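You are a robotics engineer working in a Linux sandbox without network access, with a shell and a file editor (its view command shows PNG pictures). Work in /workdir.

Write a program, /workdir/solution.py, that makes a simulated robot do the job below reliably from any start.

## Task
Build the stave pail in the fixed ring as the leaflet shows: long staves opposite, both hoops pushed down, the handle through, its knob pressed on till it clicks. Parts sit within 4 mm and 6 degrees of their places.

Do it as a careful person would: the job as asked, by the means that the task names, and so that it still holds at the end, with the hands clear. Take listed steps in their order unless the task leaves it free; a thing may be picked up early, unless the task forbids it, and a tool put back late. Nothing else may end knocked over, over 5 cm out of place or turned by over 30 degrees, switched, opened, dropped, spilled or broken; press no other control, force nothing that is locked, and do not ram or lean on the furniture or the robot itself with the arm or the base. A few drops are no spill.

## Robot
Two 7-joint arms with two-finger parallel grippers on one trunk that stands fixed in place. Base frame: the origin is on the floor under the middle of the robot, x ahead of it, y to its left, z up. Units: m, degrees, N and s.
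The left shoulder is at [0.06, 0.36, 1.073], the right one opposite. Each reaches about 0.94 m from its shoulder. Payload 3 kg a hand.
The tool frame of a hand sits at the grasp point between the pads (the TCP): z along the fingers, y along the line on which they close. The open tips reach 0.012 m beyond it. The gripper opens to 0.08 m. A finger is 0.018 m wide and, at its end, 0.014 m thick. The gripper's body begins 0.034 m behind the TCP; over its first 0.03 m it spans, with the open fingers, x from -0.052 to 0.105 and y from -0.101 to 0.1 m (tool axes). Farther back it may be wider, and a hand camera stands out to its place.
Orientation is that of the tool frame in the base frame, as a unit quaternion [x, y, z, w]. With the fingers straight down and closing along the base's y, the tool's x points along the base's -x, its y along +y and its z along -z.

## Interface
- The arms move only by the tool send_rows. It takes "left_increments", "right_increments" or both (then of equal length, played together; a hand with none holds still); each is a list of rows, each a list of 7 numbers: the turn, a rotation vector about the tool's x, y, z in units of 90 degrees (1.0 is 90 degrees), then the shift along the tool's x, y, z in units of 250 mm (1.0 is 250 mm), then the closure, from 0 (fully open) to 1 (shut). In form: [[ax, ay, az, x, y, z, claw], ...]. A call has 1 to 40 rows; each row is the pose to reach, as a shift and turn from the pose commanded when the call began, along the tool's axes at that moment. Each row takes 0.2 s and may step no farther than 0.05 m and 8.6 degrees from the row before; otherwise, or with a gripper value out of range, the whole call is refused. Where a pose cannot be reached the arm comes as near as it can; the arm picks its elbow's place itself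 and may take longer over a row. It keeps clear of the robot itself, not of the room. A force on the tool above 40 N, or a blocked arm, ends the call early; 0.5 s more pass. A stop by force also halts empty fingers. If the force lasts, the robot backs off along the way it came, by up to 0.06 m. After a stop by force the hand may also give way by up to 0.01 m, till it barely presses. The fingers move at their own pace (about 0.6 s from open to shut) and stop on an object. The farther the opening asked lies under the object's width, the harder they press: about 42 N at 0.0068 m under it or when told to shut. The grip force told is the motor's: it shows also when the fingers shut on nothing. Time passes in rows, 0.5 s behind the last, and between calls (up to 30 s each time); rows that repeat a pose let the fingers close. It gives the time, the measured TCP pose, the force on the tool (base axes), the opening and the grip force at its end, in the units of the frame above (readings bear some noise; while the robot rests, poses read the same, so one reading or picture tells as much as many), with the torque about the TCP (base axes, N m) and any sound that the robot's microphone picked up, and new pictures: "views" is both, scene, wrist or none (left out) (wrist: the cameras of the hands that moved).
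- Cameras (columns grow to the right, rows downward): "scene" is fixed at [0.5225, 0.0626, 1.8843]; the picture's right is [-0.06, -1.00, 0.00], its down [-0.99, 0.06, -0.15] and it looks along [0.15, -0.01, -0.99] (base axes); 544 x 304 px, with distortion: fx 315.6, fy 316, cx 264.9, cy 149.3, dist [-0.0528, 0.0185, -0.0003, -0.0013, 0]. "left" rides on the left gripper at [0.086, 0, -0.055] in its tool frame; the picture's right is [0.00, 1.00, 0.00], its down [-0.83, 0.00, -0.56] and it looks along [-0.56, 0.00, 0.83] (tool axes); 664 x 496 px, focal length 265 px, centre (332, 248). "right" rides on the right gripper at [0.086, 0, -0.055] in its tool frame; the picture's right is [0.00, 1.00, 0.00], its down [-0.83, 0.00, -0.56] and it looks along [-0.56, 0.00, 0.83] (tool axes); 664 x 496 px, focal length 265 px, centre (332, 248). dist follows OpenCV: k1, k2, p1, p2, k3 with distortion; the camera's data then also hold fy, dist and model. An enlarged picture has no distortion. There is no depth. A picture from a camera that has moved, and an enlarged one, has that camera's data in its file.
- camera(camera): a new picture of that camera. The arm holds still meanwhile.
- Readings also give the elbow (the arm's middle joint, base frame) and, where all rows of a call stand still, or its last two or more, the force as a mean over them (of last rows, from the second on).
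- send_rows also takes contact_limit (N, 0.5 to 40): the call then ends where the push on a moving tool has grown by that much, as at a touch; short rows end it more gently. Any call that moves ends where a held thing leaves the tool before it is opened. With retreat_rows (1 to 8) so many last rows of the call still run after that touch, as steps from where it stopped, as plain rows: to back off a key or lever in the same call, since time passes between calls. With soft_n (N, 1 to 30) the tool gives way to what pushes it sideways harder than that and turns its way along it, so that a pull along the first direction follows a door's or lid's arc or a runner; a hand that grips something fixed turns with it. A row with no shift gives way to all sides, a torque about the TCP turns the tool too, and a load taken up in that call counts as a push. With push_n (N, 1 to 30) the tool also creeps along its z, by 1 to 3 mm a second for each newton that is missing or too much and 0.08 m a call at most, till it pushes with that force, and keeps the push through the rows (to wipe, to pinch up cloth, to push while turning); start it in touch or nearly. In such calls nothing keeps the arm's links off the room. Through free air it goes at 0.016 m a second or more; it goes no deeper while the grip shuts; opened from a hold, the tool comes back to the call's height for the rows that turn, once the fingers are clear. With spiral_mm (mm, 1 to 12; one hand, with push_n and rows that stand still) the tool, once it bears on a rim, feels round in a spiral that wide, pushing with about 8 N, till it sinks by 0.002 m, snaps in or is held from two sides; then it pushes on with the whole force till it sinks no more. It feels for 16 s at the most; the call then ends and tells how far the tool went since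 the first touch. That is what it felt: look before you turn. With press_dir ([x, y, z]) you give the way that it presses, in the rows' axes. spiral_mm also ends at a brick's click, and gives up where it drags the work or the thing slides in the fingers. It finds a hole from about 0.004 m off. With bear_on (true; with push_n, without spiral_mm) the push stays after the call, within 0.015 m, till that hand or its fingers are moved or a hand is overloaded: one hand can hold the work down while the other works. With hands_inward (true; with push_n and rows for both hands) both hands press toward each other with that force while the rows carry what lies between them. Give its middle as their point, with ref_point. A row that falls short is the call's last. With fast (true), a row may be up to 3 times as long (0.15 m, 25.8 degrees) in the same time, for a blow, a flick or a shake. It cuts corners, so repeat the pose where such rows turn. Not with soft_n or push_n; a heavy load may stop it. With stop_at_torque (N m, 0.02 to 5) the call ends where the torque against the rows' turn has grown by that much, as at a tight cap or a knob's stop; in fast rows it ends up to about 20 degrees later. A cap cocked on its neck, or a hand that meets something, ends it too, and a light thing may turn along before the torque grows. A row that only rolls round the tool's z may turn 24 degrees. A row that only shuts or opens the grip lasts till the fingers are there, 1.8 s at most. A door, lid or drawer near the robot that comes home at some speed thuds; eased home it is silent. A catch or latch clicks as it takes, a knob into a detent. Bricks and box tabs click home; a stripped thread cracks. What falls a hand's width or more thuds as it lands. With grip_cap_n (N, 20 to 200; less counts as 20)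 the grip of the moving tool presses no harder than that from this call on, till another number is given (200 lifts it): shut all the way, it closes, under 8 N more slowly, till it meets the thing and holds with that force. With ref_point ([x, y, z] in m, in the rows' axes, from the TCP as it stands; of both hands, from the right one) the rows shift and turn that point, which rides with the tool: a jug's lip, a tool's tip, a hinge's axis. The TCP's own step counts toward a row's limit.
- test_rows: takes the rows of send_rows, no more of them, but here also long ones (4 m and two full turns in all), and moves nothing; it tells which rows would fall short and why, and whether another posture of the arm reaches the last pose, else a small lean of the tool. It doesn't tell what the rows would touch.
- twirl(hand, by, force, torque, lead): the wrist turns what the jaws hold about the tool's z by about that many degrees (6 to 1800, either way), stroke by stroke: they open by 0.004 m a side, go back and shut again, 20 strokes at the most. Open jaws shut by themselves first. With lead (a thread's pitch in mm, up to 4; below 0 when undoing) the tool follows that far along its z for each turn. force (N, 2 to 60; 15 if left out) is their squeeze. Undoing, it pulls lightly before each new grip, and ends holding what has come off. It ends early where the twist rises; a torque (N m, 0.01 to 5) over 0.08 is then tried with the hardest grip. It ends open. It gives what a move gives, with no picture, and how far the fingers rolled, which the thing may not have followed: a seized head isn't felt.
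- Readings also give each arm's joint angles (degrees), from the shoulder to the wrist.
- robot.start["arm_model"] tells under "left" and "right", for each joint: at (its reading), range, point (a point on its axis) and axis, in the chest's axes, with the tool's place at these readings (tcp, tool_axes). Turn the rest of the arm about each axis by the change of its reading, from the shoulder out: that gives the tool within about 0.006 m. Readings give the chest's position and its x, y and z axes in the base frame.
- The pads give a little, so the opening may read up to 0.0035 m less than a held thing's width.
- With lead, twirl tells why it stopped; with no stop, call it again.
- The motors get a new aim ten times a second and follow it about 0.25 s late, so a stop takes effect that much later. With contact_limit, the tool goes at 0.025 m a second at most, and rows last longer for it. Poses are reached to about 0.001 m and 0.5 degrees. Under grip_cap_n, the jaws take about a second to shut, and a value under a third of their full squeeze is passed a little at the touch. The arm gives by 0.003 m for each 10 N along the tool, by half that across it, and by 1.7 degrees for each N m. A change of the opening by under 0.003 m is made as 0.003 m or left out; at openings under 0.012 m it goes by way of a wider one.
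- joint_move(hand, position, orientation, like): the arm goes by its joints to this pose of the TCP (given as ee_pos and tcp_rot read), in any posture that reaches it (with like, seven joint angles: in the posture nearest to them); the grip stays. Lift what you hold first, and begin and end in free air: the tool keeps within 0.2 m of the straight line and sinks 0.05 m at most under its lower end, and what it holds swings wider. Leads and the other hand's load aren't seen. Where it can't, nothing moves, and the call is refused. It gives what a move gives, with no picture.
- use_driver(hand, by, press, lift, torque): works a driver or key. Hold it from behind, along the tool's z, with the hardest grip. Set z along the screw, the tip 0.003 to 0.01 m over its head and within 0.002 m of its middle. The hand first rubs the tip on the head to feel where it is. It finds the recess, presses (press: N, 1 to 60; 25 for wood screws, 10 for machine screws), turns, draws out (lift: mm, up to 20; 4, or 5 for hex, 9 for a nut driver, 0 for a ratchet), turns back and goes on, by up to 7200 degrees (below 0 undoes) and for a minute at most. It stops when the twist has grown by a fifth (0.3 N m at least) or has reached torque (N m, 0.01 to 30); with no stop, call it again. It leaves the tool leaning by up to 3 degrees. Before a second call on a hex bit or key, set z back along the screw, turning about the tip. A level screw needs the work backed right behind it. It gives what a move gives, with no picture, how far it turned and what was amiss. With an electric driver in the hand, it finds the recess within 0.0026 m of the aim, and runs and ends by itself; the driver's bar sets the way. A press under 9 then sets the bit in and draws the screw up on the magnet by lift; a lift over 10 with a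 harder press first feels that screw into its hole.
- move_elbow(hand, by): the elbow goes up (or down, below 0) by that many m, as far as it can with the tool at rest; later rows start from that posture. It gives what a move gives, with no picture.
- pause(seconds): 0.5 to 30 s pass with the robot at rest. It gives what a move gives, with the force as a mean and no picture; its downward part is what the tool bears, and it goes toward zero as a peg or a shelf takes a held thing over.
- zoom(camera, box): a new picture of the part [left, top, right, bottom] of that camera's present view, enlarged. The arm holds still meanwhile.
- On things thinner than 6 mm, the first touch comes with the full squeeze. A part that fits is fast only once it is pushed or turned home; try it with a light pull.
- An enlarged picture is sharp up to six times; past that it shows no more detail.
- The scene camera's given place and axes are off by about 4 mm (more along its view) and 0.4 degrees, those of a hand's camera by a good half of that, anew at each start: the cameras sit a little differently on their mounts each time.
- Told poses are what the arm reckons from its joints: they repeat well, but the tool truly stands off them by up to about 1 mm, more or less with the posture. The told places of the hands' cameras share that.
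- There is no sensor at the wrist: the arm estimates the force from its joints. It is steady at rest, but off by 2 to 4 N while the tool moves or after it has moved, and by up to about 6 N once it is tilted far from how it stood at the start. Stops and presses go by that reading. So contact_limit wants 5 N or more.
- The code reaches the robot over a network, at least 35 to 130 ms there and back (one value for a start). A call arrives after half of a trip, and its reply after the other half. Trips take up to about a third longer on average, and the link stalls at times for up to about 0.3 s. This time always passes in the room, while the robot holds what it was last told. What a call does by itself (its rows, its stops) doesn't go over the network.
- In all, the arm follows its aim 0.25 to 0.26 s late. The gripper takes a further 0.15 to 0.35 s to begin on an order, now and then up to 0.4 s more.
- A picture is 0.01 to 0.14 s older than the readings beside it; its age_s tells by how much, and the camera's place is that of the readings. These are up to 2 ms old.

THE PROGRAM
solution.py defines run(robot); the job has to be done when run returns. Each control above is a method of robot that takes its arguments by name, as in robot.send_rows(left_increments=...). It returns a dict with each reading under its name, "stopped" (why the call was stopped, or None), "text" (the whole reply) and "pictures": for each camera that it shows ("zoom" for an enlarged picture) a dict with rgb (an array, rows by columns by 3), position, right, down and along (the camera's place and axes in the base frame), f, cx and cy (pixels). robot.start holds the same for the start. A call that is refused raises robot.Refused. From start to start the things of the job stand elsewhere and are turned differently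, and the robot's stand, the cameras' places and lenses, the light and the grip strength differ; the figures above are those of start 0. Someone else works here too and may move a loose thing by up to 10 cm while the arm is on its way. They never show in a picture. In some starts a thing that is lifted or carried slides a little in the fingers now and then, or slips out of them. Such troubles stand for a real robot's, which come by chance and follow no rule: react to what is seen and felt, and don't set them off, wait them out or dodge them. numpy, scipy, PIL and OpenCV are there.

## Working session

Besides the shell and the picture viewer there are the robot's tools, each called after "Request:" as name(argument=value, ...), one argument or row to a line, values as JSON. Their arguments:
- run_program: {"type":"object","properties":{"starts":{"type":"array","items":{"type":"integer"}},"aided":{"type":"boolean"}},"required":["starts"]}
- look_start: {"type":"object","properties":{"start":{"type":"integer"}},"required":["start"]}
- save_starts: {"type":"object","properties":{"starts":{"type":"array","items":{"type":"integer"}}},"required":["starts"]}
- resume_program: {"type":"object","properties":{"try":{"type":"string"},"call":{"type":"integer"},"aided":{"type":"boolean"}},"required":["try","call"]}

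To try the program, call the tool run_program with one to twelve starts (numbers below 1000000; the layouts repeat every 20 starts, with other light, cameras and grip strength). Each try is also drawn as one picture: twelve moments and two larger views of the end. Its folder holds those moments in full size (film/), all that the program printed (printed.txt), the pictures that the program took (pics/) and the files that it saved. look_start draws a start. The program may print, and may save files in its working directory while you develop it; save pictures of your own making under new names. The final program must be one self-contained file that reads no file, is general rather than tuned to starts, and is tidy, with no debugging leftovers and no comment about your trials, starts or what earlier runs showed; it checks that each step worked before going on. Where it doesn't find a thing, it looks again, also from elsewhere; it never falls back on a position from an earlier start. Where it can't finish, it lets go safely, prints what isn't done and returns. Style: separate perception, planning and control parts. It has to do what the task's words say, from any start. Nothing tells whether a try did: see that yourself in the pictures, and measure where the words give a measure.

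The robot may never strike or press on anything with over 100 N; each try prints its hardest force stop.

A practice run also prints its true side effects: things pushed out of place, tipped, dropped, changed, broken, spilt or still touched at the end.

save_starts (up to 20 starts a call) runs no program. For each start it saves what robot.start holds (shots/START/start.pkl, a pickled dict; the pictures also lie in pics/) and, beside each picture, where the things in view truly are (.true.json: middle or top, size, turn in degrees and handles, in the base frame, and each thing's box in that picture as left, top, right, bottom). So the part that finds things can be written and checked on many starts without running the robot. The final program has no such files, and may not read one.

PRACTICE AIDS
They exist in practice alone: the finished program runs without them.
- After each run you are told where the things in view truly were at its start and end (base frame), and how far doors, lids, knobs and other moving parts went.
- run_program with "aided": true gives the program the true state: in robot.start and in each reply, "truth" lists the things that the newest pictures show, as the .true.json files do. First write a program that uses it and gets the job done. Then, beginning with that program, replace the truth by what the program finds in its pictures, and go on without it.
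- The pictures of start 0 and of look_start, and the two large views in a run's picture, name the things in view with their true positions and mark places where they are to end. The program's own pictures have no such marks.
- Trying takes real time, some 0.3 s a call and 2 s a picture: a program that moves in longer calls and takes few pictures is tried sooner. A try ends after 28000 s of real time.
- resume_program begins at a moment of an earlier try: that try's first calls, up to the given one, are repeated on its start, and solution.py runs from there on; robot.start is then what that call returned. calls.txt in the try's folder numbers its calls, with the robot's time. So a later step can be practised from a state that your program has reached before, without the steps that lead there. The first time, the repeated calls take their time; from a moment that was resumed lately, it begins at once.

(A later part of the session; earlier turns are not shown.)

```bash
cd /workdir; cut -c1-170 runs/024_start1/dbg.txt | sed 's/refind_//; s/ \+/ /g'
```

```text
[89] survey [809.9 99.3 754.5] [ 1.1 -1.2 0.5] [[ 715.8 648.1 648.3 716.1 715.9 648.1 783.7 783.6 853.4 853.4]
 [-263.9 -263.6 -180.7 -97.5 -180.9 -97.7 -98.3 -180.8 -98. -263.7]]
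[89] === seat -90
[95] racked lean 0.1 sway 0.1 foot [-0.9 0.1 0.4] sup 0.75 vs truth [ 0.1 -0.7 -0.1] tilt 0/0.1
[100] held shift [-1.2 1.4 0.1] turn [ 0.2 -0.1 -0.4] foot [-1.4 0.3 0.3] sup 0.80 vs truth [ 0.3 -0.4 -0.1] tilt 0/0.4
[105] held shift [-1.2 0.4 1.1] turn [ 0.1 -0.1 0.3] foot [-1.3 0.7 1.2] sup 0.88 vs truth [ 0.4 0.2 -0.5] tilt 0/0.4
[107] held shift [-0. -0. 0.1] turn [0.1 0.1 0.2] foot [ 0.3 0.1 -0.1] sup 0.89 vs truth [ 0.4 0.6 -0.7] tilt 0/0.2
[114] seated lean 0.1 sway -0.1 foot [-0.5 0.1 0.3] sup 0.83 vs truth [-0.1 -0.2 -0.2] tilt 0/0.1
[115] -> l-90 r72 z0 t0
[115] === seat 90
[127] racked lean 0.1 sway -0.1 foot [-1. -1.3 0.7] sup 0.72 vs truth [0.2 0.1 0.3] tilt 0/0.2
[132] held shift [ 2.3 0.4 -0.3] turn [-0.6 -0.1 -0. ] foot [ 2.2 1.1 -0.6] sup 0.74 vs truth [-0.1 0.2 1.1] tilt 0/0.4
[139] held shift [ 1.8 0.2 -0.5] turn [-0.2 0.2 0.3] foot [ 2. -0.5 0. ] sup 0.71 vs truth [ 0.9 -0.3 2.4] tilt 1/0.6
[141] held shift [ 1.5 0.3 -0.8] turn [ 0.2 -0.2 0. ] foot [ 1.3 0.1 -1.3] sup 0.77 vs truth [-0.1 0.8 3.7] tilt 1/0.4
[147] held shift [-1.2 0.1 0.2] turn [-0.2 0.3 0.1] foot [-0.9 -0. 1.1] sup 0.72 vs truth [ 0.1 -0.4 3.5] tilt 0/0.6
[154] seated lean 0.3 sway -0.1 foot [ 0. -0. 1.4] sup 0.77 vs truth [ 0.1 -0.2 0.9] tilt 0/0.3
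[155] -> l-90 r72 z0 t0 | l90 r72 z0 t0
[155] === seat -54
[163] racked lean 0.1 sway -0.1 foot [-0.1 -1.9 0.7] sup 0.86 vs truth [-0.9 1. 0.8] tilt 0/0.1
[168] held shift [ 1. 0.1 -2.4] turn [-0.3 -1. 1. ] foot [-1. 1.1 -1.9] sup 0.76 vs truth [0.5 2. 1.8] tilt 0/1.1
[173] held shift [ 0.7 -0.4 -0.4] turn [-0.1 -0.2 0. ] foot [ 0.4 -0.2 -0.3] sup 0.83 vs truth [-2. -1.2 2.1] tilt 10/10.5
[175] held shift [ 0.5 -0.1 0.1] turn [0.1 0.4 0.1] foot [ 1.3 -0.2 -0.1] sup 0.44 vs truth [-2.6 -2. 2. ] tilt 6/5.9
[184] seated lean -0.4 sway -0.3 foot [-0.6 -1.8 3.8] sup 0.91 vs truth [-1.9 -1.6 3.8] tilt 0/0.5
[185] -> l-91 r72 z0 t0 | l90 r72 z0 t0 | s-54 r73 z0 t0
[185] === seat -18
[196] racked lean 0.1 sway 0.0 foot [-0.4 0.9 0.3] sup 0.81 vs truth [-0.9 -2.2 0.5] tilt 0/0.1
[201] held shift [ 1. 0.6 -1.1] turn [ 0.2 -1.3 -0.1] foot [-1.7 0.2 -1.1] sup 0.80 vs truth [-0.5 -1.8 0.5] tilt 0/1.3
[206] held shift [ 0.3 0.2 -0.4] turn [-0. -0. 0.4] foot [ 0.2 0.2 -0.4] sup 0.81 vs truth [-0.4 -2.3 1.4] tilt 1/0.0
[208] held shift [ 0.2 -0.2 -1.6] turn [0. 0.3 0. ] foot [ 0.8 -0.2 -1.6] sup 0.79 vs truth [-0.5 -2.2 2.9] tilt 1/0.2
[221] racked lean 0.0 sway 0.0 foot [0.6 0. 0.4] sup 0.78 vs truth [-0.5 -1.7 0.5] tilt 0/0.0
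[226] held shift [ 0.9 0. -0.8] turn [-0.1 -1.3 0. ] foot [-1.6 0.1 -1. ] sup 0.74 vs truth [-0.1 -2.4 0.3] tilt 0/1.3
[232] held shift [ 1.2 0.5 -0.6] turn [ 0.2 -0.4 0.3] foot [ 0.2 0. -0.7] sup 0.81 vs truth [0.7 2.4 1.7] tilt 11/11.6
[234] held shift [ 5. 0. -3.1] turn [-0.2 -2.6 1. ] foot [-0.3 0.3 -3.6] sup 0.85 vs truth [0.6 5. 4.1] tilt 11/12.9
[238] STOP stopped in row 8 (left hand): the force on the tool changed by as much as was asked; the c
[240] held shift [-1.9 -0.1 1. ] turn [ 0.2 0.6 -0.2] foot [-0.8 -0.4 1.1] sup 0.81 vs truth [0.3 4.2 2.9] tilt 9/10.4
[244] STOP stopped in row 8 (left hand): the force on the tool changed by as much as was asked; the c
[246] held shift [-1. 0.6 1.4] turn [ 0.2 0.3 -0.6] foot [-0.3 0.3 1.4] sup 0.84 vs truth [0.7 2.9 1.5] tilt 10/10.7
[250] STOP stopped in row 12 (left hand): the force on the tool changed by as much as was asked; the 
[254] seated lean 0.0 sway -0.6 foot [-1. 0.3 1.7] sup 0.79 vs truth [0.3 0.4 1.7] tilt 0/0.6
[255] -> l-92 r72 z0 t0 | s-18 r73 z0 t0 | l90 r73 z0 t0 | s-57 r74 z0 t0
[255] === seat 18
[264] racked lean 0.1 sway 0.1 foot [-0.4 0.9 0.5] sup 0.78 vs truth [-1.1 -1.5 0.6] tilt 0/0.1
[269] held shift [ 2.1 0.3 -2.7] turn [-0.1 -1.1 -0. ] foot [-0.1 0.6 -2.7] sup 0.76 vs truth [ 0.1 -2.3 2.9] tilt 0/1.1
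[274] held shift [ 0.6 0.4 -1.2] turn [-0. -0.2 0. ] foot [ 0.1 0.5 -1.2] sup 0.79 vs truth [-0. -2.8 3.9] tilt 1/0.6
[276] held shift [ 0.2 -0.2 -0.2] turn [ 0.1 -0. -0. ] foot [ 0.1 -0.3 -0.2] sup 0.77 vs truth [ 0.3 -2.8 3.5] tilt 2/0.2
[282] held shift [ 0. -0.2 0.1] turn [-0.1 0. -0. ] foot [0.1 0. 0.1] sup 0.78 vs truth [ 0. -2.8 4. ] tilt 2/0.5
[286] STOP stopped in row 7 (right hand): the force on the tool changed by as much as was asked; the 
[288] held shift [-2.7 0.3 2.8] turn [-0.6 1. -0.5] foot [-0.6 1.4 2.7] sup 0.83 vs truth [ 0. -1.2 0.6] tilt 2/1.2
[300] racked lean -0.0 sway 0.0 foot [-1.3 1. 0.3] sup 0.80 vs truth [ 0.4 -2.7 0.4] tilt 0/0.0
[305] held shift [ 0.5 -1.2 -1.5] turn [-0.1 0.4 1.1] foot [ 1.2 -1.2 -1.4] sup 0.76 vs truth [ 0.2 -3.7 0.4] tilt 0/0.5
[311] held shift [ 0.4 -0.1 -0.2] turn [ 0.1 -0.5 0.2] foot [-0.6 -0.4 -0.3] sup 0.78 vs truth [-1.4 3.1 0.9] tilt 10/9.5
[313] held shift [0.1 0.2 0.1] turn [-0.1 -1.1 -0.3] foot [-1.9 0.3 -0.2] sup 0.80 vs truth [-0.6 2.9 0.6] tilt 8/7.9
[321] seated lean -0.2 sway -2.7 foot [-0.4 -1.7 4.2] sup 0.81 vs truth [-0.7 2.5 4.1] tilt 0/2.7
[322] -> l-92 r72 z0 t0 | s16 r73 z0 t0 | s-21 r74 z0 t0 | l90 r72 z0 t0 | s-57 r74 z0 t0
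[322] === seat 54
[332] racked lean 0.1 sway 0.1 foot [-0. 2. 0.4] sup 0.80 vs truth [-0.9 -2.4 0.5] tilt 0/0.1
[337] held shift [ 1.1 0.9 -1.5] turn [ 0.4 -1.4 -0.2] foot [-1.7 0.2 -1.5] sup 0.79 vs truth [-0.5 -2.5 0.7] tilt 0/1.5
[342] held shift [ 1. 0. -0.8] turn [ 0.2 -0.3 0.1] foot [ 0.5 -0.3 -0.8] sup 0.74 vs truth [ 0. -2.8 2.1] tilt 1/0.4
[344] held shift [ 0.4 0.3 -1.1] turn [0.1 0.1 0.3] foot [ 0.5 0.1 -1.1] sup 0.75 vs truth [ 0.1 -3.2 3.7] tilt 2/0.2
[359] racked lean -0.0 sway 0.0 foot [-0.3 0.7 0.4] sup 0.80 vs truth [-0.7 -2.3 0.4] tilt 0/0.0
[364] held shift [ 0.8 0.4 -3.4] turn [ 0.3 -1.1 -0.6] foot [-1.5 -0.5 -3. ] sup 0.77 vs truth [ 0.2 -2.2 2.5] tilt 0/1.2
```

```bash
cd /workdir; ls; ls dev dev/src runs | head -120; wc -l dev/src/*; cat dev/b.sh
```

```text
dbg.txt
dev
pics
runs
shots
solution.py
start0
dev:
b.sh
b2.py
b3.py
base.py
c1.py
chk.py
dbg.py
enumg.py
fake.py
geo.py
kin.py
lib.py
m1.py
mk.sh
mont.py
opt.py
opt2.py
opt3.py
opt4.py
src
t1.py
t2.py
t3.py
t4.py
t5.py
t6.py
t7.py
t8.py
t9.py

dev/src:
00_head.py
10_geometry.py
20_shapes.py
30_views.py
31_finding.py
40_routes.py
41_staves.py
60_control.py
70_workshop.py
71_stavework.py

runs:
002_start16
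003_start10
004_start16
005_start16
006_start16
007_start1
007_start2
007_start3
007_start4
007_start5
007_start6
008_start10
008_start11
008_start12
008_start13
008_start2
008_start7
008_start8
008_start9
009_start16
010_start1
011_start1
012_start1
013_start1
014_start1
015_start1
016_start1
017_start1
018_start1
019_start1
020_start1
021_start2
022_start2
023_start3
023_start4
023_start5
023_start9
024_start1
   21 dev/src/00_head.py
  113 dev/src/10_geometry.py
  215 dev/src/20_shapes.py
  199 dev/src/30_views.py
  197 dev/src/31_finding.py
  197 dev/src/40_routes.py
  164 dev/src/41_staves.py
  134 dev/src/60_control.py
  177 dev/src/70_workshop.py
  155 dev/src/71_stavework.py
 1572 total
#!/bin/bash
cd /workdir; cat dev/src/[0-8]*.py dev/dbg.py "$@" > solution.py; python3 -c "import solution" && python3 -m pyflakes solution.py 2>/dev/null | head
```

```bash
cd /workdir; cat dev/src/00_head* dev/src/10_geometry* dev/src/20_shapes*
```

```text
"""Builds the stave pail: ten staves, two hoops, the handle and its knob.

The file has five parts: geometry, the parts' shapes, perception, planning and control.
The job at its end strings them together. Lengths are in metres, forces in newtons,
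and a pose is a 4 x 4 matrix.
"""
import itertools
import math
from dataclasses import dataclass

import cv2
import numpy as np
from scipy.optimize import least_squares
from scipy.spatial import ConvexHull
from scipy.spatial.transform import Rotation


class Trouble(Exception):
    """A step did not work out; it may be tried again."""


# ======================================================================================
# Geometry
# ======================================================================================

X, Y, Z = np.eye(3)


def unit(vectors):
    vectors = np.asarray(vectors, float)
    return vectors / np.maximum(np.linalg.norm(vectors, axis=-1, keepdims=True), 1e-12)


def dot(first, second):
    return np.sum(first * second, axis=-1)


def rotation(vector):
    """The rotation matrix of a rotation vector in radians."""
    return cv2.Rodrigues(np.array(vector, float))[0]


def turn(axis, degrees):
    return rotation(unit(axis) * math.radians(degrees))


def frame(z, y):
    """Axes with the given z, and with their y as near to the given one as can be."""
    z = unit(z)
    y = unit(y - z * dot(y, z))
    return np.column_stack([np.cross(y, z), y, z])


def pose(position=(0, 0, 0), axes=np.eye(3)):
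    matrix = np.eye(4)
    matrix[:3, :3], matrix[:3, 3] = axes, position
    return matrix


def inverse(matrix):
    return pose(-matrix[:3, 3] @ matrix[:3, :3], matrix[:3, :3].T)


def outward(matrix, points):
    """Points given in a pose's own axes, as seen from outside."""
    return np.asarray(points) @ matrix[:3, :3].T + matrix[:3, 3]


def inward(matrix, points):
    """Outside points in a pose's own axes."""
    return (np.asarray(points) - matrix[:3, 3]) @ matrix[:3, :3]


def shifted(matrix, shift):
    return pose(matrix[:3, 3] + shift, matrix[:3, :3])


def backed(matrix, distance):
    """The pose drawn back along its own z."""
    return shifted(matrix, -distance * matrix[:3, 2])


def twisted(matrix, change, pivot=(0, 0, 0)):
    """The pose shifted by change[:3] and turned by change[3:] about a pivot, in its own axes."""
    axes = rotation(change[3:])
    return matrix @ pose(pivot - axes @ pivot + change[:3], axes)


def apart(first, second):
    """The distance and the angle in degrees between two poses."""
    cosine = (np.trace(first[:3, :3].T @ second[:3, :3]) - 1) / 2
    return (np.linalg.norm(first[:3, 3] - second[:3, 3]),
            math.degrees(math.acos(np.clip(cosine, -1, 1))))


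def angle(first, second):
    """The angle in degrees between two directions."""
    return np.degrees(np.arccos(np.clip(dot(unit(first), unit(second)), -1, 1)))


def azimuth(vector):
    return math.degrees(math.atan2(vector[1], vector[0]))


def wrapped(degrees, about=0.0, period=360.0):
    return (degrees - about + period / 2) % period - period / 2 + about


def line(start, goal, step, degrees=5.0):
    """Evenly spaced poses from just after start up to goal."""
    distance, swing = apart(start, goal)
    count = max(1, math.ceil(max(distance / step, swing / degrees)))
    vector = Rotation.from_matrix(start[:3, :3].T @ goal[:3, :3]).as_rotvec()
    return [pose(start[:3, 3] + share * (goal[:3, 3] - start[:3, 3]),
                 start[:3, :3] @ rotation(share * vector))
            for share in np.arange(1, count + 1) / count]


def grid(*axes):
    """All combinations of the given values, one to a row."""
    return np.stack(np.meshgrid(*axes, indexing="ij"), -1).reshape(-1, len(axes)).astype(float)


def span(reach, step):
    """Values from -reach to reach."""
    count = math.ceil(reach / step - 1e-9)
    return np.arange(-count, count + 1) * step


def chained(start, goals, step):
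    """Evenly spaced poses through one goal after another."""
    return [between for first, second in zip([start, *goals], goals) for between in line(first, second, step)]


# ======================================================================================
# Shapes of the parts and of the hand
# ======================================================================================

class Shape:
    """A solid made of convex pieces, each given by its corners.

    Its edges are sampled as `points` with their `tangents` and the `normals` of the two faces
    that meet there. `cloud` holds points all over the solid's edges, for measuring gaps.
    """

    def __init__(self, pieces, spacing=0.004):
        hulls = [ConvexHull(corners) for corners in pieces]
        faces = [np.unique(hull.equations.round(7), axis=0) for hull in hulls]
        self.planes = np.tile([0.0, 0.0, 0.0, -1.0], (len(faces), max(map(len, faces)), 1))
        for index, planes in enumerate(faces):
            self.planes[index, :len(planes)] = planes
        owners, points, tangents, normals = map(np.array, zip(*(
            (index, *sample) for index, hull in enumerate(hulls)
            for sample in self._edge_samples(hull, spacing))))
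        depths = self._piece_distances(points)
        depths[np.arange(len(points)), owners] = 1.0
        bare = depths.min(axis=1) > 1e-4
        self.points, self.tangents, self.normals = points[bare], tangents[bare], normals[bare]
        self.sharp = dot(self.normals[:, 0], self.normals[:, 1]) < math.cos(math.radians(30))
        cloud = np.concatenate([*pieces, points])
        self.cloud = cloud[np.unique(np.round(cloud / 0.004), axis=0, return_index=True)[1]]
        self.middle = (cloud.min(axis=0) + cloud.max(axis=0)) / 2
        self.radius = np.linalg.norm(cloud - self.middle, axis=1).max()

    @staticmethod
    def _edge_samples(hull, spacing):
        for facet, neighbours in enumerate(hull.neighbors):
            for corner, other in enumerate(neighbours):
                normals = hull.equations[[facet, other], :3]
                if other < facet or normals[0] @ normals[1] > 0.9995:
                    continue
                start, end = hull.points[np.delete(hull.simplices[facet], corner)]
                count = max(1, round(np.linalg.norm(end - start) / spacing))
                for share in (np.arange(count) + 0.5) / count:
                    yield start + share * (end - start), unit(end - start), normals

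    def _plane_distances(self, points):
        flat = self.planes.reshape(-1, 4)
        return (points @ flat[:, :3].T + flat[:, 3]).reshape(len(points), *self.planes.shape[:2])

    def _piece_distances(self, points):
        return self._plane_distances(points).max(axis=2)

    def distance(self, points):
        """How far each point lies outside the solid at least; negative inside."""
        return self._piece_distances(points).min(axis=1)

    def hides(self, eye, points, growth=-2e-4):
        """Which points the solid, grown by so much, hides from the eye."""
        here = self._plane_distances(points) - growth
        there = self._plane_distances(eye[None]) - growth
        crossing = here / np.where(here == there, 1e-12, here - there)
        enters = np.where(here > 0, np.where(there > 0, 2.0, crossing), 0.0).max(axis=2)
        leaves = np.where((here <= 0) & (there > 0), crossing, 1.0).min(axis=2)
        return (enters < leaves).any(axis=1)


@dataclass(eq=False)
class Body:
    """A shape at a pose."""
    shape: Shape
    pose: np.ndarray

    @property
    def middle(self):
        return outward(self.pose, self.shape.middle)

    @property
    def cloud(self):
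        return outward(self.pose, self.shape.cloud)

    def distance(self, points):
        return self.shape.distance(inward(self.pose, points))


def all_but(bodies, *left_out):
    return [body for body in bodies if body not in left_out]


def revolved(profile, degrees):
    """The points of a (radius, height) profile, turned to each of the angles about z."""
    return np.array([[radius * math.cos(a), radius * math.sin(a), height]
                     for a in np.radians(degrees) for radius, height in profile])


def lathed(*profiles, sides=24):
    return Shape([revolved(profile, np.arange(sides) * 360 / sides) for profile in profiles], 0.003)


def annulus(profile, sides=60):
    return Shape([revolved(profile, np.array([k, k + 1]) * 360 / sides) for k in range(sides)], 0.01)


# The pail's frame has its origin on the axis, under the bottom. A stave's own frame is that of
# the pail when the stave stands at azimuth 0, so its x points outward.
STAVE_COUNT = 10
STAVE_SPAN = 360 / STAVE_COUNT
TAPER = math.tan(math.radians(3))
SHORT_HEIGHT, LONG_HEIGHT, HOLE_HEIGHT = 0.125, 0.19, 0.1645
LEDGES = (0.0275, 0.0915)
BOTTOM_THICKNESS, BOTTOM_APOTHEM = 0.012, 0.075
RING_FOOT, RING_TOP, RING_RADIUS = -0.015, 0.016, 0.103
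FOOT = np.array([0.079, 0.0, 0.008])
RACK_FLOOR, RACK_HEIGHT = 0.008, 0.031


def inner_radius(height):
    return 0.0698 - TAPER * height


def outer_radius(height, ledges=len(LEDGES)):
    """The radius of a stave's outer face, above so many of its ledges."""
    return 0.0841 - TAPER * height - 0.0023 * ledges


def stave_shape(crown):
    """A stave whose top is given as (height, share of the full width) levels."""
    def section(height, ledges, share=1.0, inner=None):
        inner = inner or inner_radius(height)
        half = (STAVE_SPAN / 2 - 0.2) * share
        side = inner * math.tan(math.radians(half))
        return np.vstack([[[inner, -side, height], [inner, side, height]],
                          revolved([(outer_radius(height, ledges), height)],
                                   np.linspace(-half, half, 5))])

    tongue = [section(h, 0, inner=BOTTOM_APOTHEM + 0.0003) for h in (0, BOTTOM_THICKNESS)]
    lower = [section(h, 0) for h in (BOTTOM_THICKNESS, LEDGES[0])]
    middle = [section(h, 1) for h in LEDGES]
    upper = [section(LEDGES[1], 2)] + [section(h, 2, share) for h, share in crown]
    return Shape([np.vstack(piece) for piece in (tongue, lower, middle, upper)], 0.003)


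def hoop_shape(radius, height, wall=0.0022):
    """A hoop of this radius at the middle of its wall, with its origin at the lower rim."""
    shape = annulus(list(itertools.product((radius - wall / 2, radius + wall / 2), (0, height))))
    shape.wall_radius, shape.height = radius, height
    return shape


SHORT_STAVE = stave_shape([(SHORT_HEIGHT, 1.0)])
LONG_STAVE = stave_shape([(0.177, 1.0), (0.186, 0.8), (LONG_HEIGHT, 0.45)])
BROAD_HOOP = hoop_shape(0.0824, 0.018)
NARROW_HOOP = hoop_shape(0.0769, 0.012)
RING = annulus([(0.0848, RING_FOOT), (RING_RADIUS, RING_FOOT), (RING_RADIUS, RING_TOP),
                (0.0867, RING_TOP), (0.0848, RING_TOP - 0.002)])
BOTTOM = Shape([revolved([(BOTTOM_APOTHEM / math.cos(math.radians(STAVE_SPAN / 2)), height)
                          for height in (0, BOTTOM_THICKNESS)],
                         np.arange(STAVE_COUNT) * STAVE_SPAN)])
RING_DISC = lathed([(RING_RADIUS, RING_FOOT), (RING_RADIUS, RING_TOP)])
RACK = Shape([grid((-0.123, 0.123), (-0.125, 0.125), (0, RACK_HEIGHT))])

# The handle's origin is at its tip, the knob's at the mouth of its hole; z is their axis.
ROD_RADIUS, ROD_LENGTH, HEAD_RADIUS, HANDLE_LENGTH = 0.006, 0.158, 0.011, 0.18
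KNOB_HEIGHT, KNOB_DEPTH = 0.02, 0.012
HANDLE = lathed([(0.004, 0), (ROD_RADIUS, 0.004), (ROD_RADIUS, ROD_LENGTH)],
                [(0.008, ROD_LENGTH), (HEAD_RADIUS, ROD_LENGTH + 0.003),
                 (HEAD_RADIUS, ROD_LENGTH + 0.014), (0.0065, HANDLE_LENGTH)])
KNOB = lathed([(0.008, 0), (HEAD_RADIUS, 0.003), (HEAD_RADIUS, 0.013), (0.0065, KNOB_HEIGHT)])

# The hand in its tool frame, as (lowest corner, highest corner) boxes. A finger's boxes count y
# from its pad.
FULL_OPENING, FINGERTIP = 0.08, 0.012
PALM_BOXES = np.array([
    [(-0.019, -0.102, -0.11), (0.019, 0.102, -0.034)],
    [(-0.026, -0.07, -0.11), (0.026, 0.07, -0.055)],
    [(-0.032, -0.04, -0.11), (0.032, 0.04, -0.075)],
    [(-0.052, -0.019, -0.085), (-0.02, 0.019, -0.046)],
    [(0.072, -0.014, -0.086), (0.11, 0.014, -0.05)],
    [(0.02, -0.006, -0.1), (0.08, 0.006, -0.068)],
    [(-0.044, -0.044, -0.3), (0.044, 0.044, -0.1)]])
FINGER_BOXES = np.array([
    [(-0.009, 0, -0.008), (0.009, 0.014, FINGERTIP)],
    [(-0.0105, 0, -0.018), (0.0105, 0.02, -0.008)],
    [(-0.011, 0, -0.034), (0.011, 0.026, -0.018)]])


def finger_boxes(opening):
    boxes = FINGER_BOXES + Y * opening / 2
    return np.concatenate([boxes, np.sort(boxes * [1, -1, 1], axis=1)])


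def hand_boxes(opening):
    return np.concatenate([PALM_BOXES, finger_boxes(opening)])


def hand_distance(tool, opening, points):
    """How far each point is from the hand; negative inside."""
    boxes = hand_boxes(opening)
    beyond = (np.abs(inward(tool, points)[:, None] - boxes.mean(axis=1))
              - (boxes[:, 1] - boxes[:, 0]) / 2)
    return (np.linalg.norm(np.maximum(beyond, 0), axis=2)
            + np.minimum(beyond.max(axis=2), 0)).min(axis=1)


def hand_cloud(opening, spacing=0.014):
    """Points on the hand's surface, in the tool frame."""
    clouds = []
    for low, high in hand_boxes(opening):
        points = grid(*(np.linspace(a, b, math.ceil((b - a) / spacing) + 1)
                        for a, b in zip(low, high)))
        clouds.append(points[(np.isclose(points, low) | np.isclose(points, high)).any(axis=1)])
    cloud = np.concatenate(clouds)
    return cloud[hand_distance(np.eye(4), opening, cloud) > -1e-4]


def finger_shape(opening):
    return Shape([grid(*box.T) for box in finger_boxes(opening)], 1.0)
```

```bash
cd /workdir; cat dev/src/30_views* dev/src/31_finding*
```

```text
# ======================================================================================
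# Perception: laying shapes over the edges in pictures
# ======================================================================================

def camera_pose(picture):
    """The camera's told pose: x to the picture's right, y downward, z along the view."""
    return pose(picture["position"], frame(picture["along"], np.array(picture["down"])))


def sampled(image, pixels):
    """The image's channels at (column, row) places of shape (n, m, 2); zero outside it."""
    pixels = np.asarray(pixels, np.float32)
    return np.concatenate([cv2.remap(image, part, None, cv2.INTER_LINEAR)
                           for part in np.array_split(pixels, len(pixels) // 30000 + 1)])


class View:
    """A picture with its camera's pose, and the fingers in front of the lens if there are any."""

    def __init__(self, picture, camera, fingers=None):
        rgb = np.ascontiguousarray(picture["rgb"], np.uint8)
        self.focal = np.array([picture["f"], picture.get("fy", picture["f"])])
        self.centre = np.array([picture["cx"], picture["cy"]]) - 0.5
        if np.any(picture.get("dist", 0)):
            matrix = np.vstack([np.column_stack([np.diag(self.focal), self.centre]), Z])
            rgb = cv2.undistort(rgb, matrix, np.array(picture["dist"]))
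        self.size = np.array(rgb.shape[1::-1])
        self.pose, self.fingers = camera, fingers
        self.lab = cv2.cvtColor(rgb.astype(np.float32) / 255, cv2.COLOR_RGB2Lab)
        smooth = cv2.GaussianBlur(self.lab, (0, 0), 1.0)
        self.slopes = [cv2.Sobel(smooth, -1, dx, 1 - dx, scale=1 / 8) for dx in (1, 0)]
        self._grains = {}

    def project(self, points):
        """The pixels of points, and the size of a pixel there."""
        local = inward(self.pose, points)
        depths = np.maximum(local[..., 2:], 0.01)
        return self.centre + self.focal * local[..., :2] / depths, depths[..., 0] / self.focal[0]

    def shows(self, points, others=()):
        """Which points lie in the picture with nothing in front of them."""
        pixels = self.project(points)[0]
        seen = np.all((pixels > 3) & (pixels < self.size - 4), axis=1)
        blockers = [(body, -2e-4) for body in others]
        if self.fingers:
            seen &= (inward(self.pose, points) @ [0, 1, -0.8]) < 0
            blockers.append((self.fingers, 0.001))
        eye = self.pose[:3, 3]
        for body, growth in blockers:
            ahead = body.middle - eye
            near = seen & (np.linalg.norm(np.cross(unit(points - eye), ahead), axis=1)
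                           < body.shape.radius + 0.004)
            if near.any():
                seen[near] = ~body.shape.hides(inward(body.pose, eye),
                                               inward(body.pose, points[near]), growth)
        return seen

    def edges_of(self, body, others=()):
        """The indices of the body's edge samples that should show here."""
        shape = body.shape
        rays = unit(inward(body.pose, self.pose[:3, 3]) - shape.points)
        facing = dot(shape.normals, rays[:, None]) > 0
        showing = (facing[:, 0] != facing[:, 1]) | (shape.sharp & facing.all(axis=1))
        indices = np.flatnonzero(showing & (np.abs(dot(rays, shape.tangents)) < 0.97))
        return indices[self.shows(outward(body.pose, shape.points[indices]), [body, *others])]

    def normals_of(self, body, indices):
        """The pixels of edge samples, the directions across the edges, and the pixel size."""
        points = outward(body.pose, body.shape.points[indices])
        pixels, scales = self.project(points)
        ahead = self.project(points + 1e-4 * body.shape.tangents[indices] @ body.pose[:3, :3].T)[0]
        return pixels, unit(ahead - pixels)[:, ::-1] * [1, -1], scales

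    def tint(self):
        """The colours with their brightness taken out."""
        return cv2.GaussianBlur(self.lab[..., 1:] / (self.lab[..., :1] + 16), (0, 0), 0.7)

    def foreground(self, table_tint):
        """From 0 where the picture has the table's colour to 1 where it has another."""
        along = self.tint() @ unit(table_tint).astype(np.float32) / np.linalg.norm(table_tint)
        return np.clip(0.6 - along, 0, 1).astype(np.float32)

    def grain(self, blur):
        """How clearly the edges run one way, as a vector at twice their angle."""
        level = round(math.log2(blur) * 2)
        if level not in self._grains:
            across, down = self.slopes
            xx, yy, xy = dot(across, across), dot(down, down), dot(across, down)
            grain = np.dstack([xx - yy, 2 * xy]) / (xx + yy + 2.5 ** 2)[..., None]
            self._grains[level] = cv2.GaussianBlur(grain, (0, 0), 2 ** (level / 2))
        return self._grains[level]

    def match(self, body, others, reach):
        """For the body's showing edge samples, the picture's likeliest edge within reach."""
        indices = self.edges_of(body, others)
        if not len(indices):
            return Matches(self, *(np.zeros(s) for s in ((0, 3), (0, 2), (0, 2), 0, 0, 0)))
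        pixels, normals, scales = self.normals_of(body, indices)
        reaches = np.maximum(reach / scales, 1.5)[:, None]
        offsets = span(reaches.max() + 1, 0.5)
        places = pixels[:, None] + offsets[:, None] * normals[:, None]
        across, down = (sampled(slope, places) for slope in self.slopes)
        nx, ny = normals.T[..., None, None]
        strengths = (np.linalg.norm(across * nx + down * ny, axis=2)
                     - 0.7 * np.linalg.norm(down * nx - across * ny, axis=2))
        before, middle, after = strengths[:, :-2], strengths[:, 1:-1], strengths[:, 2:]
        offsets = offsets[1:-1]
        peaks = (middle >= before) & (middle > after) & (middle > 0.5) & (np.abs(offsets) <= reaches)
        merits = peaks * np.sqrt(np.maximum(middle, 0)) * np.exp(-(offsets / reaches) ** 2)
        best = np.arange(len(indices)), merits.argmax(axis=1)
        bend = np.minimum(before[best] - 2 * middle[best] + after[best], -1e-6)
        found = offsets[best[1]] + np.clip(0.25 * (before[best] - after[best]) / bend, -0.25, 0.25)
        weights = peaks[best] * middle[best] ** 2 / (middle[best] ** 2 + 1.5 ** 2)
        return Matches(self, body.shape.points[indices], pixels + found[:, None] * normals,
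                       normals, scales, weights, found * scales)


@dataclass
class Matches:
    """Points of a shape, with the edges in a view that they should lie on."""
    view: View
    points: np.ndarray
    pixels: np.ndarray
    normals: np.ndarray
    scales: np.ndarray
    weights: np.ndarray
    offsets: np.ndarray

    def misses(self, body_pose):
        """How far the points lie beside their edges, in metres, with the shape at that pose."""
        pixels = self.view.project(outward(body_pose, self.points))[0]
        return dot(pixels - self.pixels, self.normals) * self.scales


def search(views, body, shifts, step, others=(), samples=90):
    """How well the edges in the views bear the body out, for each shift of it: -1 to 1."""
    total, count = np.zeros(len(shifts)), 0
    centred = Body(body.shape, shifted(body.pose, shifts.mean(axis=0)))
    for view in views:
        indices = view.edges_of(centred, others)
        indices = indices[::len(indices) // samples + 1]
        if len(indices) < 8:
            continue
        _, normals, scales = view.normals_of(centred, indices)
        doubled = np.column_stack([normals[:, 0] ** 2 - normals[:, 1] ** 2, 2 * normals.prod(axis=1)])
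        grain = view.grain(max(0.4 * step / scales.mean(), 0.5))
        points = outward(body.pose, body.shape.points[indices])
        total += dot(sampled(grain, view.project(points + shifts[:, None])[0]), doubled).sum(axis=1)
        count += len(indices)
    return total / max(count, 0.3 * samples)


def align(pairs_at, slack, others, reach):
    """The parameters that lay bodies best over their views.

    pairs_at(parameters) lists (view, body) pairs. The parameters are expected to be zero,
    give or take their slack.
    """
    slack = np.asarray(slack, float)
    free = np.diag(slack)[:, slack > 0]
    state = np.zeros(free.shape[1])
    for width in np.maximum(reach * np.array([1, 1, 0.6, 0.4, 0.25, 0.15]), 0.0007):
        matches = [view.match(body, others, width) for view, body in pairs_at(free @ state)]
        weights = np.concatenate([m.weights for m in matches])
        noise = np.maximum(np.concatenate([m.scales for m in matches]) * 0.6, 0.3 * width)

        def misses(trial):
            return np.concatenate([m.misses(body.pose) for m, (_, body)
                                   in zip(matches, pairs_at(free @ trial))]) / noise

        errors = misses(state)
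        slopes = np.array([misses(state + 0.01 * d) - errors for d in np.eye(len(state))]) / 0.01
        step = np.zeros(len(state))
        for _ in range(4):
            trust = 0.3 * weights / (1 + (errors + step @ slopes) ** 2)
            step = -np.linalg.solve((slopes * trust) @ slopes.T + np.eye(len(state)),
                                    slopes @ (trust * errors) + state)
        state += step
    return free @ state


def fit(views, body, slack, others=(), pivot=None, reach=0.003):
    """The body where the views show it. The slack is in its own axes, in metres and degrees."""
    pivot = body.shape.middle if pivot is None else pivot

    def moved(change):
        return Body(body.shape, twisted(body.pose, change, pivot))

    return moved(align(lambda change: [(view, moved(change)) for view in views],
                       np.r_[slack[:3], np.radians(slack[3:])], others, reach))


def support(views, body, others=()):
    """The share of the body's showing edges that the views bear out."""
    matches = [view.match(body, others, 0.0007) for view in views]
    weights = np.concatenate([m.weights for m in matches])
    return weights.sum() / max(len(weights), 25)


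# ======================================================================================
# Perception: finding the parts
# ======================================================================================

WORK_AREA = np.array([(0.5, -0.5), (1.1, 0.7)])
TABLE_HEIGHTS = np.arange(0.64, 0.86, 0.015)
MAP_CELL = 0.002
LEAST_SUPPORT = 0.3


def work_area_points(height):
    low, high = WORK_AREA
    xs, ys = (np.arange(a, b, MAP_CELL) for a, b in zip(low, high))
    return grid(xs, ys, [height]).reshape(len(xs), len(ys), 3)


def measure_table_tint(view):
    """The colour that most of the work area has."""
    points = work_area_points(TABLE_HEIGHTS.mean())[::8, ::8].reshape(-1, 3)
    tints = sampled(view.tint(), view.project(points[view.shows(points)])[0][None])[0]
    neighbours = (np.linalg.norm(tints[:, None] - tints[::10], axis=2) < 0.08).sum(axis=0)
    return np.median(tints[np.linalg.norm(tints - tints[::10][neighbours.argmax()], axis=1) < 0.15], axis=0)


def footprints(view, table_tint, variants, count=3, known=()):
    """The places where one of the variants would cover the table as the view shows it covered.

    The variants are bodies with their middles over the origin. The best comes first.
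    """
    foreground, maps, found = view.foreground(table_tint), {}, []
    for body in variants:
        height = round(body.middle[2], 3)
        if height not in maps:
            points = work_area_points(height)
            maps[height] = points, sampled(foreground - 0.3, view.project(points)[0])
        points, cover = maps[height]
        steps = span(body.shape.radius + 0.014, MAP_CELL)
        distances = body.distance(grid(steps, steps, [height])).reshape(len(steps), -1)
        inside, around = distances < 0.0008, (distances > 0.004) & (distances < 0.012)
        scores = cv2.filter2D(cover, -1, (inside / inside.sum() - around / around.sum()).astype(np.float32),
                              borderType=cv2.BORDER_CONSTANT)
        peaks = (scores == cv2.dilate(scores, np.ones((11, 11)))) & (scores > 0.12)
        found += [(score, Body(body.shape, shifted(body.pose, point * [1, 1, 0])))
                  for score, point in zip(scores[peaks], points[peaks])]
    best = []
    for _, body in sorted(found, key=lambda item: -item[0]):
        if (all(np.linalg.norm((body.middle - other.middle)[:2]) > 0.03 for other in best)
                and all(other.distance(body.middle[None])[0] > 0.004 for other in known)):
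            best.append(body)
            if len(best) == count:
                break
    return best


def centred(shape, axes, height, over=(0, 0)):
    """The shape, so turned, with its middle at that height over a place."""
    return Body(shape, pose(np.r_[over[:2], height] - axes @ shape.middle, axes))


def best_fit(views, variants, shifts, step, slack, others=(), pivot=None, tries=2):
    """The best supported body among the shifted variants, fitted, and its support."""
    rough = []
    for body in variants:
        scores = search(views, body, shifts, step, others)
        rough.append((scores.max(), Body(body.shape, shifted(body.pose, shifts[scores.argmax()]))))
    fitted = [fit(views, body, slack, others, pivot, reach=1.2 * step)
              for _, body in sorted(rough, key=lambda item: -item[0])[:tries]]
    return max(((body, support(views, body, others)) for body in fitted), key=lambda item: item[1])


def level_shifts(reach, step):
    return grid(span(reach, step), span(reach, step), [0])


def upright_pail(matrix):
    """The pail's frame, turned by whole staves so that its x points most nearly ahead."""
    return pose(matrix[:3, 3], turn(Z, wrapped(azimuth(matrix[:3, 0]), period=STAVE_SPAN)))


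def find_pail(view, table_tint):
    """The pail's frame from one wide view, or None."""
    discs = [centred(RING_DISC, np.eye(3), height - RING_FOOT) for height in TABLE_HEIGHTS]
    for disc in footprints(view, table_tint, discs):
        ray = unit(disc.middle - view.pose[:3, 3])
        shifts = (level_shifts(0.009, 0.003)[:, None] + span(0.04, 0.008)[:, None] * ray).reshape(-1, 3)
        turned = [Body(BOTTOM, disc.pose @ pose(axes=turn(Z, yaw))) for yaw in np.arange(0, STAVE_SPAN, 4)]
        bottom, _ = best_fit([view], turned, shifts, 0.003, [0.01, 0.01, 0.02, 0, 0, 3], tries=4)
        ring = Body(RING, bottom.pose)
        if support([view], bottom, [ring]) > 0.5 and support([view], ring, [bottom]) > 0.35:
            return upright_pail(bottom.pose)
    return None


def calibrate(views, pail):
    """The pail's frame and the camera's correction, from views of the bottom from all round."""
    def pairs_at(change):
        correction, frame_now = twisted(np.eye(4), change[6:12]), twisted(pail, change[:6])
        return [(view, Body(BOTTOM, view.pose @ inverse(view.pose @ correction) @ shifted(frame_now, own)))
                for view, own in zip(views, change[12:].reshape(-1, 3))]

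    slack = ([0.008] * 3 + [0, 0, 0.04] + [0.002, 0.002, 0.004] + [0.005] * 3 + [0.0004] * 3 * len(views))
    change = align(pairs_at, slack, [Body(RING, pail)], 0.008)
    if np.median([support([view], body, [Body(RING, body.pose)]) for view, body in pairs_at(change)]) < 0.6:
        raise Trouble("the views of the bottom do not agree")
    return twisted(pail, change[:6]), twisted(np.eye(4), change[6:12])


def find_rack(view, table_tint, table_height):
    """The rack from one wide view, or None."""
    boxes = [centred(RACK, turn(Z, yaw), table_height + RACK_HEIGHT / 2) for yaw in range(-45, 45, 5)]
    return next(iter(footprints(view, table_tint, boxes, count=1)), None)


def find_racked_staves(views, rack):
    """The ten staves, which all face one way, as views from above show them."""
    tiles = level_shifts(0.12, 0.06) + rack.pose[:3, 3] * [1, 1, 0]
    shifts = level_shifts(0.03, 0.002)
    places = (tiles[:, None] + shifts).reshape(-1, 3)

    def peaks(shape, yaw, count, others):
        stave = centred(shape, turn(Z, yaw), rack.pose[2, 3] + RACK_FLOOR + shape.middle[2])
        all_but_the_tops = Body(RACK, shifted(rack.pose, (2 * shape.middle[2] - 0.07) * Z))
        scores = np.concatenate([search(views, stave, tile + shifts, 0.002, [all_but_the_tops, *others], 60)
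                                 for tile in tiles])
        found, total = list(others), 0.0
        while len(found) < len(others) + count:
            for other in found:
                scores[np.linalg.norm((places - other.middle)[:, :2], axis=1) < 0.04] = -1
            found.append(Body(shape, shifted(stave.pose, places[scores.argmax()])))
            total += scores.max()
        return total, yaw, found

    _, yaw, shorts = max((peaks(SHORT_STAVE, azimuth(rack.pose[:3, 0]) + way, STAVE_COUNT - 2, [])
                          for way in (0, 90, 180, 270)), key=lambda option: option[0])
    staves = peaks(LONG_STAVE, yaw, 2, shorts)[2]
    for stave in staves:
        others = [rack, *all_but(staves, stave)]
        stave.pose = fit(views, stave, [0.003, 0.003, 0.0003, 0, 0, 2], others).pose
        if support(views, stave, others) < LEAST_SUPPORT:
            raise Trouble("the staves in the rack cannot all be made out")
    return staves


def leaning(place, lean, sway=0.0, shift=(0, 0, 0)):
    """A stave's pose, leaning outward and swaying sideways about its foot by so many degrees."""
    return twisted(place, np.r_[shift, np.radians([sway, lean, 0])], FOOT)


def stance(stave, place):
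    """The stave's lean and sway in degrees, and the shift of its foot, as against a place."""
    relative = inverse(place) @ stave.pose
    up = relative[:3, 2]
    return (math.degrees(math.atan2(up[0], up[2])), math.degrees(math.atan2(-up[1], up[2])),
            outward(relative, FOOT) - FOOT)


def refind_racked(views, shape, place, others, reach):
    """A stave within reach of its place in the rack, where it may slide and lean; or None."""
    variants = [Body(shape, leaning(place, lean)) for lean in np.arange(-14, 12, 1.0)]
    shifts = span(reach, 0.002)[:, None] * place[:3, 1]
    stave, share = best_fit(views, variants, shifts, 0.002, [0.0007, 0.003, 0.0005, 0.3, 2, 2], others, FOOT)
    return stave if share > LEAST_SUPPORT else None


def refind_seated(views, shape, place, others):
    """A stave at its place in the ring, even if it leans or stands high; or None."""
    variants = [Body(shape, leaning(place, lean, sway))
                for lean in np.arange(-18, 18.1, 1.0) for sway in (-2, 0, 2)]
    shifts = grid([0], span(0.004, 0.002), [0, 0.004, 0.008, 0.012, 0.016]) @ place[:3, :3].T
    stave, share = best_fit(views, variants, shifts, 0.002, [0.001, 0.002, 0.002, 1, 2, 2], others, FOOT, 4)
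    return stave if share > LEAST_SUPPORT else None


def refind_held(views, tool, load, others):
    """The held body's pose in the tool frame, after it may have slid between the pads; or None."""
    def slid(change):
        return Body(load.shape, twisted(tool, change) @ load.pose)

    def refined(start):
        slack = np.r_[0.002, 0.0005, 0.003, np.radians([0.7, 2, 1.5])]
        body = slid(start + align(lambda change: [(view, slid(start + change)) for view in views],
                                  slack, others, 0.003))
        return support(views, body, others), body

    shifts = grid(span(0.008, 0.002), span(0.002, 0.001), span(0.012, 0.002))
    rough = []
    for swing in np.radians(span(12, 1.5)):
        scores = search(views, slid(np.r_[0, 0, 0, 0, swing, 0]), shifts @ tool[:3, :3].T, 0.002, others)
        rough.append((scores.max(), np.r_[shifts[scores.argmax()], 0, swing, 0]))
    share, body = refined(np.zeros(6))
    for _, start in sorted(rough, key=lambda item: -item[0])[:3]:
        other_share, other_body = refined(start)
        if other_share > share + 0.04:
            share, body = other_share, other_body
    return Body(load.shape, inverse(tool) @ body.pose) if share > LEAST_SUPPORT else None
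```

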